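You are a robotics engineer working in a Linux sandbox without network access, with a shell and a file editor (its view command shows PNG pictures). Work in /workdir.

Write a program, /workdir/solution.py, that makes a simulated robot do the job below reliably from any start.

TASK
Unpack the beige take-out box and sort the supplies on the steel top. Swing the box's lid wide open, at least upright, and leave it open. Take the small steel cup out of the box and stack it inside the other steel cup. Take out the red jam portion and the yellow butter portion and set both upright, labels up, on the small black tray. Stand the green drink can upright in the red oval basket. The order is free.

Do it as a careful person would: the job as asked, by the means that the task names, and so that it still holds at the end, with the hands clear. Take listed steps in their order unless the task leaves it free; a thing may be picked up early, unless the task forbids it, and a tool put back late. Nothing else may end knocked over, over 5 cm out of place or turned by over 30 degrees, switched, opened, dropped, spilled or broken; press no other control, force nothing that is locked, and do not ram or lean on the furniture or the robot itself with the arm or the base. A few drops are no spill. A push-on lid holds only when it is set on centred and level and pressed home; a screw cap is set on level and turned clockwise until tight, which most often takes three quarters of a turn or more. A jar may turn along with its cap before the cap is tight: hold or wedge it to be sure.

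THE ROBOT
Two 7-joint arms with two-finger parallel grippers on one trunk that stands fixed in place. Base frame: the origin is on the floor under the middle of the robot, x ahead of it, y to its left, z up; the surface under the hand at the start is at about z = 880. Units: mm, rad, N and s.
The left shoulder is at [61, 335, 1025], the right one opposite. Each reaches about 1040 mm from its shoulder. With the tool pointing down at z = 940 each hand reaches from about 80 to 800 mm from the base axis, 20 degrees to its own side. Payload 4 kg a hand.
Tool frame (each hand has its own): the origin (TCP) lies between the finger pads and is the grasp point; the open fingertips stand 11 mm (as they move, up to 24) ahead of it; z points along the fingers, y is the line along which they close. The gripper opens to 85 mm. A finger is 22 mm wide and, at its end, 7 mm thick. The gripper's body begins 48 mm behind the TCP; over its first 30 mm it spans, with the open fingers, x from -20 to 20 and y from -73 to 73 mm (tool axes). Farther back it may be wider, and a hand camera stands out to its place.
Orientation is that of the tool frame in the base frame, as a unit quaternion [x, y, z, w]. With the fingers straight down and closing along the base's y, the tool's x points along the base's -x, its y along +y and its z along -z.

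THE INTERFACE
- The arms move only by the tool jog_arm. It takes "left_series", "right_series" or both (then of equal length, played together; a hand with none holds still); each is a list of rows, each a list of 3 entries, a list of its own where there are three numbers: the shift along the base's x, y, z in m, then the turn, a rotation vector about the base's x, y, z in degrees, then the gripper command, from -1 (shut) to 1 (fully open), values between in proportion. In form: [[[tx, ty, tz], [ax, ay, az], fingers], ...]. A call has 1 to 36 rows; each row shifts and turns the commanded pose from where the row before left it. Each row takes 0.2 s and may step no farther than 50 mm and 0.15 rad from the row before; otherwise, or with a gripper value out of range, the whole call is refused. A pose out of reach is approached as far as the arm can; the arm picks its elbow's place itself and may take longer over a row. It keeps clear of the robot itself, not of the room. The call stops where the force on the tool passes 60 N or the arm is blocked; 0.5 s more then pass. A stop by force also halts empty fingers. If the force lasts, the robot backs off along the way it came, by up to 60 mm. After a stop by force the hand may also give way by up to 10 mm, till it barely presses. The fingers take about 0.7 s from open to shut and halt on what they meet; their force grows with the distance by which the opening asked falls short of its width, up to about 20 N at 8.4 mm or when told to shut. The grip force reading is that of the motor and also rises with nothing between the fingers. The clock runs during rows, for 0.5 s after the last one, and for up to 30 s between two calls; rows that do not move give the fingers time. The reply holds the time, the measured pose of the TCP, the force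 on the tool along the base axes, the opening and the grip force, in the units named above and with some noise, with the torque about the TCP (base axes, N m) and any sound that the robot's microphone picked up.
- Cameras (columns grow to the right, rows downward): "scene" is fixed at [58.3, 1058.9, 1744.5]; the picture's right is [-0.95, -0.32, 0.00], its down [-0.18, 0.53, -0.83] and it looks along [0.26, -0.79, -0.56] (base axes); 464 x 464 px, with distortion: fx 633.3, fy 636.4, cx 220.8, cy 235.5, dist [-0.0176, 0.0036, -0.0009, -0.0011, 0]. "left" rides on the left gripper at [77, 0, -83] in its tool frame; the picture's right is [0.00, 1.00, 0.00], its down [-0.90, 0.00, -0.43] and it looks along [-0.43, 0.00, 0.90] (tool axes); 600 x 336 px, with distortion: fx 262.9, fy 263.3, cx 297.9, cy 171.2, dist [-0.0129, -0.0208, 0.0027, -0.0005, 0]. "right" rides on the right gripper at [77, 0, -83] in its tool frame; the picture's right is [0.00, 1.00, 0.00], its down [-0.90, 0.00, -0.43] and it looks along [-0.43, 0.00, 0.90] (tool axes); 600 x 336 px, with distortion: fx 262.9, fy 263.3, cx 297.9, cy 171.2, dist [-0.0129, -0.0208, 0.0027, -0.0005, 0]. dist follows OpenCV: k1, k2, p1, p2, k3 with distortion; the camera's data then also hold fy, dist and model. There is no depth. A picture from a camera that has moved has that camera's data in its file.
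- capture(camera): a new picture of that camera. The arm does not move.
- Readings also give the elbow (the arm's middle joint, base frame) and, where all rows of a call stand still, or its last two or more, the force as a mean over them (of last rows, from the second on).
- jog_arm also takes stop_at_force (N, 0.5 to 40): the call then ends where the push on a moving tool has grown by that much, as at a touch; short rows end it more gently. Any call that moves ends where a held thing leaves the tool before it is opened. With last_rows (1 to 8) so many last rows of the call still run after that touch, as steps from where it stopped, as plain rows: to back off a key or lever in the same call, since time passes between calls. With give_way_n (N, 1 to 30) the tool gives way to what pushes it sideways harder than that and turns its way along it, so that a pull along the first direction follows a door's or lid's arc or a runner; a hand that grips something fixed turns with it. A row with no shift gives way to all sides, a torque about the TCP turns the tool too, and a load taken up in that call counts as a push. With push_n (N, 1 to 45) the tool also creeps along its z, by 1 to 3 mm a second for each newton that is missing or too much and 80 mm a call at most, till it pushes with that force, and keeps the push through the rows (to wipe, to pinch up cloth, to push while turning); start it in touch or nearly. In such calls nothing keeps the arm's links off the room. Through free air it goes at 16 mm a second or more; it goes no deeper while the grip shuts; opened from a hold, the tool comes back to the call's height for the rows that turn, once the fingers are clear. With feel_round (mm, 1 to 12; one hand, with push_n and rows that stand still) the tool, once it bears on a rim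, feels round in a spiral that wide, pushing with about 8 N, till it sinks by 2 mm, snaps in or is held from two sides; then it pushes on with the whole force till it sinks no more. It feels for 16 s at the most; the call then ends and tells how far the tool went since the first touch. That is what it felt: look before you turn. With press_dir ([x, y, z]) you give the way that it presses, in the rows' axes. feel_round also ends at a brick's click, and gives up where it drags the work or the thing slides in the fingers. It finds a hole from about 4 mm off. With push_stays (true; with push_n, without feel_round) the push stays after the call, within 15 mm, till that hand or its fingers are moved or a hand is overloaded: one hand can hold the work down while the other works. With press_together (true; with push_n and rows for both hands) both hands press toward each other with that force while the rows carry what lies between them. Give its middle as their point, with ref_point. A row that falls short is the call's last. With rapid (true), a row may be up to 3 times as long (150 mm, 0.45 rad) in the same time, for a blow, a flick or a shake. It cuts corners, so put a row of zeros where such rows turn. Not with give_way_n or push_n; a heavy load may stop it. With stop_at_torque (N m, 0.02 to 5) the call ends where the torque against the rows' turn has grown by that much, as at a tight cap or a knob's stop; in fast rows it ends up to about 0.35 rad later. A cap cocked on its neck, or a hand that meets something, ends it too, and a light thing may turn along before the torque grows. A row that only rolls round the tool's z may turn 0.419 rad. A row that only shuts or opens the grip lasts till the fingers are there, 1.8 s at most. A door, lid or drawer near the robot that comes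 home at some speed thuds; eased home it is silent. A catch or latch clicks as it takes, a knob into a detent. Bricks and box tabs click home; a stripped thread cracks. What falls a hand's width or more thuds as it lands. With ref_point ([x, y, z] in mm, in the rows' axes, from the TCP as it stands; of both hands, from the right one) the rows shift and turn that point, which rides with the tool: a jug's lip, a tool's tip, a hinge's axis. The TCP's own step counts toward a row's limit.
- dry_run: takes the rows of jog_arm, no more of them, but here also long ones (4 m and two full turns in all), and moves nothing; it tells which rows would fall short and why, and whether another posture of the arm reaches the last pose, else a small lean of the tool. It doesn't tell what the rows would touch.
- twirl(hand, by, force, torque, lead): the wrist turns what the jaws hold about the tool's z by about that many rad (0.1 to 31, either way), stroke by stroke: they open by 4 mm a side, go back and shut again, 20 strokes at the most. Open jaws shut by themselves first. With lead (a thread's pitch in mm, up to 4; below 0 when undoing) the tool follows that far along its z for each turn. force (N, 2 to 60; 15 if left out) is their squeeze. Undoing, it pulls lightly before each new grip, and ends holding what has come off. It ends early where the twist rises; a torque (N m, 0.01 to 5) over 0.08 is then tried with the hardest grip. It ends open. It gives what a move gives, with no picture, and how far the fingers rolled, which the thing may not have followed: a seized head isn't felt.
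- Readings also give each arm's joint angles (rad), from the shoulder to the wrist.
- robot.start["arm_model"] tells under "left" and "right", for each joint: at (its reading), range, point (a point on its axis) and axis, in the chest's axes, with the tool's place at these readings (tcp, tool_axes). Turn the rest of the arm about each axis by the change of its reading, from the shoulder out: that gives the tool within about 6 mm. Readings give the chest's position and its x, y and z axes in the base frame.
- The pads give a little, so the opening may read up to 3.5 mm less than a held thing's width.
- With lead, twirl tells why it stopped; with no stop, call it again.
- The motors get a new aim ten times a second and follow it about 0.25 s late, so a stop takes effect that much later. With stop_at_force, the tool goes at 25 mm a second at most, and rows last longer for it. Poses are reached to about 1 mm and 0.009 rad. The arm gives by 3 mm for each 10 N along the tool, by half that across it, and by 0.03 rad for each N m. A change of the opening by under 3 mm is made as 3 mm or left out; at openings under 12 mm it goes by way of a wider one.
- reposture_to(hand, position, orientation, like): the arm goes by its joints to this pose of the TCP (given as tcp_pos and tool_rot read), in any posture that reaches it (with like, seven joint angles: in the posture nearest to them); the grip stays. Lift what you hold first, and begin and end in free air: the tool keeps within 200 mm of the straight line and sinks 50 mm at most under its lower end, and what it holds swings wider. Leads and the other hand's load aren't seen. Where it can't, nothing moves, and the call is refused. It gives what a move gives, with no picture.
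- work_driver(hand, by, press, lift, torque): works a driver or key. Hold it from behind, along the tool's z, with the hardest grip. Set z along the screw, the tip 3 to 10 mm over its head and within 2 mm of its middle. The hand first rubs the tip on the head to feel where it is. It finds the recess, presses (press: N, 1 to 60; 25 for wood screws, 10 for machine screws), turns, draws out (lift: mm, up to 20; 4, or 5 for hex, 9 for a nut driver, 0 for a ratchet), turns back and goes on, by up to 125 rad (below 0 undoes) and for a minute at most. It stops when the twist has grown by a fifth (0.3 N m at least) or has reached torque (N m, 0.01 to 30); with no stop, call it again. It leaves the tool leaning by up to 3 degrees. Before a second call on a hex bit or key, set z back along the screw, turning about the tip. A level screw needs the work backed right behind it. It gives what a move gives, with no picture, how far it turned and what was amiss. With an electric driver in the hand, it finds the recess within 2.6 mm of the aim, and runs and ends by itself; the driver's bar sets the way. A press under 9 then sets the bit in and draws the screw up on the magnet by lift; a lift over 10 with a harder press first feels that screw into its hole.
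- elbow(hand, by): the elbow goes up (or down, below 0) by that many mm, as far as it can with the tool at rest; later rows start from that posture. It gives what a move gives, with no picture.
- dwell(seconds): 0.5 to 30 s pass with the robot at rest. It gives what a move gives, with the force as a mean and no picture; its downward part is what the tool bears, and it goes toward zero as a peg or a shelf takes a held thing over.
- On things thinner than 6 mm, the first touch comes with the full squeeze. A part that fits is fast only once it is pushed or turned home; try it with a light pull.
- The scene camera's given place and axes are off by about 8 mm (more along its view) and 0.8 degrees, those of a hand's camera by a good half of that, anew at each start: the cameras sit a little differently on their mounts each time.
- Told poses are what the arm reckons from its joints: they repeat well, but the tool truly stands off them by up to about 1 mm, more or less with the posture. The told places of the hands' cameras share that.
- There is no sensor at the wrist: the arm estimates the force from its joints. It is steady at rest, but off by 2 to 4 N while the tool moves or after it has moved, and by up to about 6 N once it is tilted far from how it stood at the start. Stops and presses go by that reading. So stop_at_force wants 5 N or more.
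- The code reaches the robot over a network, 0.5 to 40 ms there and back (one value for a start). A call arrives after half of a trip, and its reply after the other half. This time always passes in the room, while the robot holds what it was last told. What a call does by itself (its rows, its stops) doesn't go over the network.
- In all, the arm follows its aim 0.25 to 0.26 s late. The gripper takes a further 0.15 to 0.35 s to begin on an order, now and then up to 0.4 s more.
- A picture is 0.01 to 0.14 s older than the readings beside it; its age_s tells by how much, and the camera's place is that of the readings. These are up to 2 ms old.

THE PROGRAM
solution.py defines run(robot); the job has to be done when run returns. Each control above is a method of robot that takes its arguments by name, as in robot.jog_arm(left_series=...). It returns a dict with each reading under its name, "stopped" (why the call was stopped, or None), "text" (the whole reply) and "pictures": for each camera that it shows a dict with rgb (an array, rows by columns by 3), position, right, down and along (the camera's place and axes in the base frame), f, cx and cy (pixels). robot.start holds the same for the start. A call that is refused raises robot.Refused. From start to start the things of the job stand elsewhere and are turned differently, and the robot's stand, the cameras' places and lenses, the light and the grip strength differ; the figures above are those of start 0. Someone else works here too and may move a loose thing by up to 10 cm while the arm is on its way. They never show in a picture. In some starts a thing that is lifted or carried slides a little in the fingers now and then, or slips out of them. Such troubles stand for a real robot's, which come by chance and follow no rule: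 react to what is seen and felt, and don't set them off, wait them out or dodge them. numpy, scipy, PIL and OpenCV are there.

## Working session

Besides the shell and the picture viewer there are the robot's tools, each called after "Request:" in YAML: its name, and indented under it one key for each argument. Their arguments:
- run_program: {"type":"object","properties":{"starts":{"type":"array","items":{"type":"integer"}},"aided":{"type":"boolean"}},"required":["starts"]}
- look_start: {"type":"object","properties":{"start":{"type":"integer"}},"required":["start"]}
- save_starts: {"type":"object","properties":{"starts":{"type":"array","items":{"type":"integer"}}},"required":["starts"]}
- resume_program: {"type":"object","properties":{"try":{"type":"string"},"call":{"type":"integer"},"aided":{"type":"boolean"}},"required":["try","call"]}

Start 0 reads:
time: 0.0
left_tcp_pos: [337.3, 166.4, 1178.9]
left_tool_rot: [0.0, 1.0, 0.0, 0.0]
left_wrist_force: [0.0, 0.0, 0.0]
left_ft_torque: [0.0, 0.0, 0.0]
left_width: 85.2
left_gripper_force: 0.1
left_joint angles: [0.246, 0.035, -0.297, 1.4, 0.01, 1.709, 2.601]
left_elbow: [74.0, 332.0, 1444.9]
right_tcp_pos: [354.1, -127.7, 1179.3]
right_tool_rot: [0.0, 1.0, 0.0, 0.0]
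right_wrist_force: [0.0, 0.0, 0.0]
right_ft_torque: [0.0, 0.0, 0.0]
right_width: 85.2
right_gripper_force: 0.1
right_joint angles: [0.586, 0.11, -0.016, 1.316, 0.002, 1.716, 2.539]
right_elbow: [101.1, -308.9, 1442.9]
chest position: [-0.1, -0.0, 1024.9]
chest axes: [[1.0, 0.0, 0.0], [0.0, 1.0, 0.0], [0.0, 0.0, 1.0]]
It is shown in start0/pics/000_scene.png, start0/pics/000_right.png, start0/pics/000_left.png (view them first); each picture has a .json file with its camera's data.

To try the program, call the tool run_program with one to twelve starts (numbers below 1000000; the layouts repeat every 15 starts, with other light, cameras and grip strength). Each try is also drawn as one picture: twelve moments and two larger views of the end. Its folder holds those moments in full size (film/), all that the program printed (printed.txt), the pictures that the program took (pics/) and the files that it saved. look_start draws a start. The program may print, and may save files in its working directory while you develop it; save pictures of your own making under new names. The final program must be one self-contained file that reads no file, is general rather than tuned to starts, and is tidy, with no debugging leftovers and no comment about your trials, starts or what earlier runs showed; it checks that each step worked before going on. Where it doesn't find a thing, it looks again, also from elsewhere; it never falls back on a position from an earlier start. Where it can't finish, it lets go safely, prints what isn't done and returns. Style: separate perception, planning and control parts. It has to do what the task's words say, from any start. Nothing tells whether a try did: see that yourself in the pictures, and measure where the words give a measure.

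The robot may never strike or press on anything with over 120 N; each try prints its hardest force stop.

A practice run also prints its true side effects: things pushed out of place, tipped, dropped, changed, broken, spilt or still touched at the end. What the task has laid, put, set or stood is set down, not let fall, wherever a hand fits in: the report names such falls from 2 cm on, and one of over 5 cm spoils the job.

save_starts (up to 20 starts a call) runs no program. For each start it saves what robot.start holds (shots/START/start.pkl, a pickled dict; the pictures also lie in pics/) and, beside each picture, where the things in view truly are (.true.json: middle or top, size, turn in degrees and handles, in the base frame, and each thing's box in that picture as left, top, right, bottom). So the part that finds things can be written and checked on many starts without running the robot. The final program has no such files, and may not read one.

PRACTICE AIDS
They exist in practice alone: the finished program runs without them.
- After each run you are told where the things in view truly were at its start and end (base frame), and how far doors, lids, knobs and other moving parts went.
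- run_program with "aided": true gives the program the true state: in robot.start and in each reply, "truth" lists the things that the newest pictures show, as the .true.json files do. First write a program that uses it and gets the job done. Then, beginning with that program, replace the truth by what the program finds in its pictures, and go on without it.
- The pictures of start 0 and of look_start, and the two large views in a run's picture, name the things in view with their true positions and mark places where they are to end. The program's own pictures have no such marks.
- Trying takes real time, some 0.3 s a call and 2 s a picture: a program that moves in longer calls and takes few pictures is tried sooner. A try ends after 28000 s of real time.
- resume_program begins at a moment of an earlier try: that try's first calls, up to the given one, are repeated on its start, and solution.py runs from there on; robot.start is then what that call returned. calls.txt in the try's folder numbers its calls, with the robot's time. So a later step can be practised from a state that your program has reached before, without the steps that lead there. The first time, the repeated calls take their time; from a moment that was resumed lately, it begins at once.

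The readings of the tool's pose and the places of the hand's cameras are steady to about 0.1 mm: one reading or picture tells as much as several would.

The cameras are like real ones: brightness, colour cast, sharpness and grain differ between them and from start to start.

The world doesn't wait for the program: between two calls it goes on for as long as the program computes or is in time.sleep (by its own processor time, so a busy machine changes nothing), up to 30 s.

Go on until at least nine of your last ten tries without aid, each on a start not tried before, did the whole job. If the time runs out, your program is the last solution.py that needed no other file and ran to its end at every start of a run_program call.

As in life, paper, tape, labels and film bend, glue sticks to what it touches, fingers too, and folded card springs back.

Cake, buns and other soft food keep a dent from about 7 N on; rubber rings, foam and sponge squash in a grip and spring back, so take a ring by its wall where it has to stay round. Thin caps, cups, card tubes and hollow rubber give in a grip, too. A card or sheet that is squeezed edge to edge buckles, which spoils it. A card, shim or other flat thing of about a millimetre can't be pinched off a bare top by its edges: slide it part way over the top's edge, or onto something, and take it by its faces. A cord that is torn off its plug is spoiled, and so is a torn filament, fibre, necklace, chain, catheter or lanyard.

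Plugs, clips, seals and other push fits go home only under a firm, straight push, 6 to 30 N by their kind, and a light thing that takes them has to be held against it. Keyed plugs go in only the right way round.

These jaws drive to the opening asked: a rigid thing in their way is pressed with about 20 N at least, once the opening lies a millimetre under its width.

```bash
cd /workdir; ls -laR . | head -50; cat start0/pics/*.json; nproc; free -g; python3 -c "import sys, cv2, scipy, numpy; print(sys.version, cv2.__version__, scipy.__version__, numpy.__version__)"; pip list 2>/dev/null
```

```text
.:
total 16
drwxr-xr-x  4 agent agent 4096 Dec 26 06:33 .
drwxr-xr-x 22 root  root  4096 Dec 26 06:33 ..
drwxr-xr-x  2 agent agent 4096 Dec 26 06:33 pics
drwxr-xr-x  3 agent agent 4096 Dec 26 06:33 start0

./pics:
total 8
drwxr-xr-x 2 agent agent 4096 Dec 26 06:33 .
drwxr-xr-x 4 agent agent 4096 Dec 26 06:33 ..

./start0:
total 12
drwxr-xr-x 3 agent agent 4096 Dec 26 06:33 .
drwxr-xr-x 4 agent agent 4096 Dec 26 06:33 ..
drwxr-xr-x 2 agent agent 4096 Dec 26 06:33 pics

./start0/pics:
total 924
drwxr-xr-x 2 agent agent   4096 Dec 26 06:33 .
drwxr-xr-x 3 agent agent   4096 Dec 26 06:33 ..
-rw-r--r-- 1 agent agent    274 Jan  1  1970 000_left.json
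-rw-r--r-- 1 agent agent 327162 Jan  1  1970 000_left.png
-rw-r--r-- 1 agent agent    275 Jan  1  1970 000_right.json
-rw-r--r-- 1 agent agent 273829 Jan  1  1970 000_right.png
-rw-r--r-- 1 agent agent    276 Jan  1  1970 000_scene.json
-rw-r--r-- 1 agent agent 320317 Jan  1  1970 000_scene.png
{"position": [260.2, 166.9, 1261.4], "right": [-0.0004, 1.0, 0.0012], "down": [0.9027, -0.0001, 0.4303], "along": [0.4303, 0.0013, -0.9027], "f": 262.9, "cx": 297.9, "cy": 171.2, "fy": 263.3, "dist": [-0.0129, -0.0208, 0.0027, -0.0005, 0], "model": "radial", "age_s": 0.054}{"position": [276.7, -127.5, 1261.2], "right": [-0.0002, 1.0, 0.0012], "down": [0.9027, -0.0003, 0.4304], "along": [0.4304, 0.0011, -0.9027], "f": 262.9, "cx": 297.9, "cy": 171.2, "fy": 263.3, "dist": [-0.0129, -0.0208, 0.0027, -0.0005, 0], "model": "radial", "age_s": 0.037}{"position": [58.3, 1058.9, 1744.5], "right": [-0.9483, -0.3173, 0.0], "down": [-0.1762, 0.5266, -0.8317], "along": [0.2639, -0.7887, -0.5553], "f": 633.3, "cx": 220.8, "cy": 235.5, "fy": 636.4, "dist": [-0.0176, 0.0036, -0.0009, -0.0011, 0], "model": "radial", "age_s": 0.07}2
               total        used        free      shared  buff/cache   available
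Mem:               3           0           3           0           0           3
Swap:              0           0           0
3.13.15 (main, Aug  5 2026, 12:25:43) [GCC 15.3.0] 4.12.0 1.16.1 2.3.5
```

View /workdir/start0/pics/000_scene.png

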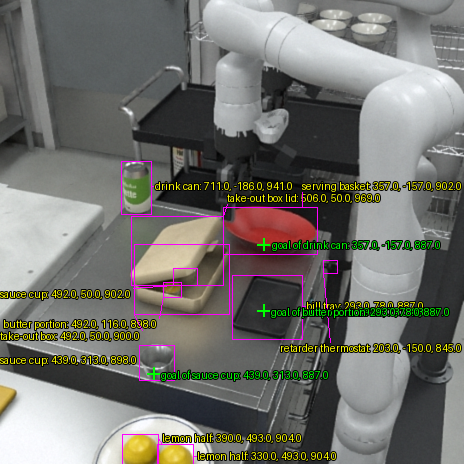

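View /workdir/start0/pics/000_left.png

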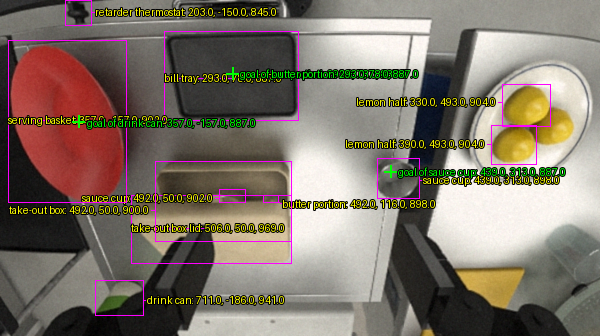

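View /workdir/start0/pics/000_right.png

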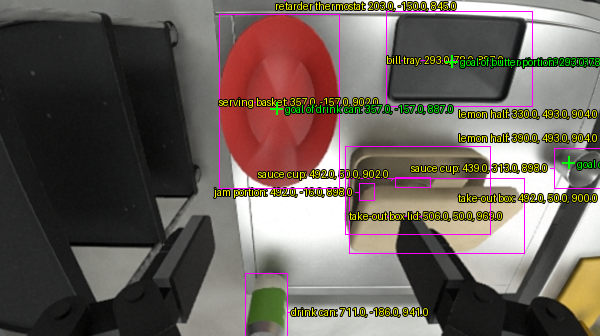

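Request:
save_starts:
  starts: [0,1,2,3,4,5,6,7,8,9,10,11,12,13,14,15,16,17,18,19]

```text
shots/0: start.pkl, pics/000_scene.true.json, pics/000_right.true.json, pics/000_left.true.json
shots/1: start.pkl, pics/000_scene.true.json, pics/000_right.true.json, pics/000_left.true.json
shots/2: start.pkl, pics/000_scene.true.json, pics/000_right.true.json, pics/000_left.true.json
shots/3: start.pkl, pics/000_scene.true.json, pics/000_right.true.json, pics/000_left.true.json
shots/4: start.pkl, pics/000_scene.true.json, pics/000_right.true.json, pics/000_left.true.json
shots/5: start.pkl, pics/000_scene.true.json, pics/000_right.true.json, pics/000_left.true.json
shots/6: start.pkl, pics/000_scene.true.json, pics/000_right.true.json, pics/000_left.true.json
shots/7: start.pkl, pics/000_scene.true.json, pics/000_right.true.json, pics/000_left.true.json
shots/8: start.pkl, pics/000_scene.true.json, pics/000_right.true.json, pics/000_left.true.json
shots/9: start.pkl, pics/000_scene.true.json, pics/000_right.true.json, pics/000_left.true.json
shots/10: start.pkl, pics/000_scene.true.json, pics/000_right.true.json, pics/000_left.true.json
shots/11: start.pkl, pics/000_scene.true.json, pics/000_right.true.json, pics/000_left.true.json
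shots/12: start.pkl, pics/000_scene.true.json, pics/000_right.true.json, pics/000_left.true.json
shots/13: start.pkl, pics/000_scene.true.json, pics/000_right.true.json, pics/000_left.true.json
shots/14: start.pkl, pics/000_scene.true.json, pics/000_right.true.json, pics/000_left.true.json
shots/15: start.pkl, pics/000_scene.true.json, pics/000_right.true.json, pics/000_left.true.json
shots/16: start.pkl, pics/000_scene.true.json, pics/000_right.true.json, pics/000_left.true.json
shots/17: start.pkl, pics/000_scene.true.json, pics/000_right.true.json, pics/000_left.true.json
shots/18: start.pkl, pics/000_scene.true.json, pics/000_right.true.json, pics/000_left.true.json
shots/19: start.pkl, pics/000_scene.true.json, pics/000_right.true.json, pics/000_left.true.json
```

```bash
cd /workdir; ls shots/0 shots/0/pics; cat shots/0/pics/000_scene.true.json; echo; python3 -c "
import pickle
d=pickle.load(open('shots/0/start.pkl','rb'))
for k,v in d.items():
    if k=='pictures':
        for c,p in v.items():
            print(c,{a:(b if a!='rgb' else b.shape) for a,b in p.items()})
    else: print(k,':',v)
"
```

```text
shots/0:
pics
start.pkl

shots/0/pics:
000_left.json
000_left.png
000_left.true.json
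000_right.json
000_right.png
000_right.true.json
000_scene.json
000_scene.png
000_scene.true.json
{"time_s": 0.0, "things": [{"name": "take-out box lid", "centre": [506.0, 50.0, 969.0], "handles": [[424.0, 50.0, 988.0]], "moves": "turns", "axis": [0.0, 1.0, 0.0], "pivot": [567.0, 50.0, 920.0], "now": 24.7, "shut_open": [0.0, 125.0], "box": [131, 216, 223, 285]}, {"name": "sauce cup", "centre": [492.0, 50.0, 902.0], "size": [62.0, 62.0, 37.0], "yaw": 90.0, "tilt": 0, "foot_top_z": [884.0, 921.0], "box": [173, 268, 197, 285]}, {"name": "sauce cup prep", "top": [439.0, 313.0, 884.0], "size": [31.0, 31.0], "yaw": -84.0}, {"name": "jam portion", "centre": [492.0, -16.0, 898.0], "size": [38.0, 38.0, 28.0], "yaw": 90.0, "tilt": 0, "foot_top_z": [884.0, 911.0]}, {"name": "bill tray", "centre": [293.0, 78.0, 887.0], "size": [170.0, 110.0, 14.0], "yaw": 91.0, "tilt": 0, "foot_top_z": [880.0, 894.0], "box": [232, 275, 302, 339]}, {"name": "butter portion", "centre": [492.0, 116.0, 898.0], "size": [38.0, 38.0, 28.0], "yaw": 90.0, "tilt": 0, "foot_top_z": [884.0, 911.0], "box": [163, 282, 181, 297]}, {"name": "drink can", "centre": [711.0, -186.0, 941.0], "size": [66.0, 66.0, 122.0], "yaw": 147.0, "tilt": 0, "foot_top_z": [880.0, 1002.0], "box": [121, 161, 151, 214]}, {"name": "serving basket", "centre": [357.0, -157.0, 902.0], "size": [226.0, 156.0, 44.0], "yaw": 176.0, "tilt": 0, "foot_top_z": [880.0, 924.0], "box": [223, 207, 317, 254]}, {"name": "sauce cup", "centre": [439.0, 313.0, 898.0], "size": [62.0, 62.0, 37.0], "yaw": -84.0, "tilt": 0, "foot_top_z": [880.0, 917.0], "box": [139, 345, 174, 380]}, {"name": "take-out box", "centre": [492.0, 50.0, 900.0], "size": [200.0, 150.0, 40.0], "yaw": -90.0, "tilt": 0, "foot_top_z": [880.0, 920.0], "box": [134, 244, 229, 314]}, {"name":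 "retarder thermostat", "centre": [203.0, -150.0, 845.0], "handles": [[203.0, -150.0, 845.0]], "moves": "turns", "axis": [1.0, 0.0, 0.0], "pivot": [220.0, -150.0, 845.0], "now": 90.0, "shut_open": [0.0, 180.0], "box": [323, 260, 337, 273]}, {"name": "lemon half", "centre": [330.0, 493.0, 904.0], "size": [58.0, 58.0, 36.0], "yaw": 90.0, "tilt": 0, "foot_top_z": [886.0, 922.0], "box": [157, 444, 193, 481]}, {"name": "lemon half", "centre": [390.0, 493.0, 904.0], "size": [58.0, 58.0, 36.0], "yaw": 90.0, "tilt": 0, "foot_top_z": [886.0, 922.0], "box": [122, 434, 158, 469]}]}
stopped : None
text : time: 0.0
left_tcp_pos: [337.3, 166.4, 1178.9]
left_tool_rot: [0.0, 1.0, 0.0, 0.0]
left_wrist_force: [0.0, 0.0, 0.0]
left_ft_torque: [0.0, 0.0, 0.0]
left_width: 85.2
left_gripper_force: 0.1
left_joint angles: [0.246, 0.035, -0.297, 1.4, 0.01, 1.709, 2.601]
left_elbow: [74.0, 332.0, 1444.9]
right_tcp_pos: [354.1, -127.7, 1179.3]
right_tool_rot: [0.0, 1.0, 0.0, 0.0]
right_wrist_force: [0.0, 0.0, 0.0]
right_ft_torque: [0.0, 0.0, 0.0]
right_width: 85.2
right_gripper_force: 0.1
right_joint angles: [0.586, 0.11, -0.016, 1.316, 0.002, 1.716, 2.539]
right_elbow: [101.1, -308.9, 1442.9]
chest position: [-0.1, -0.0, 1024.9]
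chest axes: [[1.0, 0.0, 0.0], [0.0, 1.0, 0.0], [0.0, 0.0, 1.0]]
time : 0.0
left_tcp_pos : [337.3, 166.4, 1178.9]
left_tool_rot : [0.0, 1.0, 0.0, 0.0]
left_wrist_force : [0.0, 0.0, 0.0]
left_ft_torque : [0.0, 0.0, 0.0]
left_width : 85.2
left_gripper_force : 0.1
left_joint angles : [0.246, 0.035, -0.297, 1.4, 0.01, 1.709, 2.601]
left_elbow : [74.0, 332.0, 1444.9]
right_tcp_pos : [354.1, -127.7, 1179.3]
right_tool_rot : [0.0, 1.0, 0.0, 0.0]
right_wrist_force : [0.0, 0.0, 0.0]
right_ft_torque : [0.0, 0.0, 0.0]
right_width : 85.2
right_gripper_force : 0.1
right_joint angles : [0.586, 0.11, -0.016, 1.316, 0.002, 1.716, 2.539]
right_elbow : [101.1, -308.9, 1442.9]
chest position : [-0.1, -0.0, 1024.9]
chest axes : [[1.0, 0.0, 0.0], [0.0, 1.0, 0.0], [0.0, 0.0, 1.0]]
scene {'position': array([  58.3, 1058.9, 1744.5]), 'right': array([-0.9483, -0.3173,  0.    ]), 'down': array([-0.1762,  0.5266, -0.8317]), 'along': array([ 0.2639, -0.7887, -0.5553]), 'f': 633.3, 'cx': 220.8, 'cy': 235.5, 'fy': 636.4, 'dist': array([-0.0176,  0.0036, -0.0009, -0.0011,  0.    ]), 'model': 'radial', 'age_s': 0.07, 'rgb': (464, 464, 3)}
right {'position': array([ 276.7, -127.5, 1261.2]), 'right': array([-2.0e-04,  1.0e+00,  1.2e-03]), 'down': array([ 9.027e-01, -3.000e-04,  4.304e-01]), 'along': array([ 0.4304,  0.0011, -0.9027]), 'f': 262.9, 'cx': 297.9, 'cy': 171.2, 'fy': 263.3, 'dist': array([-0.0129, -0.0208,  0.0027, -0.0005,  0.    ]), 'model': 'radial', 'age_s': 0.037, 'rgb': (336, 600, 3)}
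left {'position': array([ 260.2,  166.9, 1261.4]), 'right': array([-4.0e-04,  1.0e+00,  1.2e-03]), 'down': array([ 9.027e-01, -1.000e-04,  4.303e-01]), 'along': array([ 0.4303,  0.0013, -0.9027]), 'f': 262.9, 'cx': 297.9, 'cy': 171.2, 'fy': 263.3, 'dist': array([-0.0129, -0.0208,  0.0027, -0.0005,  0.    ]), 'model': 'radial', 'age_s': 0.054, 'rgb': (336, 600, 3)}
arm_model : {'left': {'at': [0.24574, 0.03508, -0.29688, 1.40028, 0.01065, 1.70815, 2.60072], 'range': [[-3.05433, 3.05433], [-2.19911, 2.19911], [-3.05433, 3.05433], [0.03491, 2.53073], [-3.05433, 3.05433], [-2.04204, 2.04204], [-3.05433, 3.05433]], 'point': [[60.0, 330.0, -128.4], [61.3, 335.2, 0.0], [70.0, 339.6, 210.3], [73.9, 332.3, 420.6], [247.6, 220.6, 449.1], [337.5, 166.4, 463.5], [337.4, 166.3, 296.1]], 'axis': [[0.0, 0.0, -1.0], [0.2432, 0.97, 0.0], [0.0341, -0.0085, 0.9994], [0.5161, 0.8564, -0.0103], [0.8492, -0.5101, 0.1365], [0.5149, 0.8572, 0.0003], [-0.0002, 0.0005, -1.0]], 'slides': [False, False, False, False, False, False, False], 'tcp': [337.3, 166.4, 154.0], 'tool_axes': [[-1.0, 0.0, 0.0002], [0.0, 1.0, 0.0005], [-0.0002, 0.0005, -1.0]]}, 'right': {'at': [0.58626, 0.10978, -0.01536, 1.31563, 0.00122, 1.71583, 2.53998], 'range': [[-3.05433, 3.05433], [-2.19911, 2.19911], [-3.05433, 3.05433], [0.03491, 2.53073], [-3.05433, 3.05433], [-2.04204, 2.04204], [-3.05433, 3.05433]], 'point': [[60.0, -330.0, -128.4], [63.0, -334.5, 0.0], [85.7, -327.0, 209.1], [101.3, -309.0, 418.2], [267.7, -187.1, 448.5], [354.1, -127.7, 463.8], [354.0, -127.4, 296.3]], 'axis': [[0.0, 0.0, 1.0], [-0.5533, 0.833, 0.0], [-0.0913, -0.0606, -0.994], [-0.566, 0.8244, 0.0017], [-0.8159, -0.5598, -0.1449], [-0.5658, 0.8245, 0.0004], [0.0, -0.0005, 1.0]], 'slides': [False, False, False, False, False, False, False], 'tcp':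 [354.0, -127.4, 154.3], 'tool_axes': [[-1.0, 0.0003, 0.0], [0.0003, 1.0, 0.0005], [0.0, 0.0005, -1.0]]}}
```

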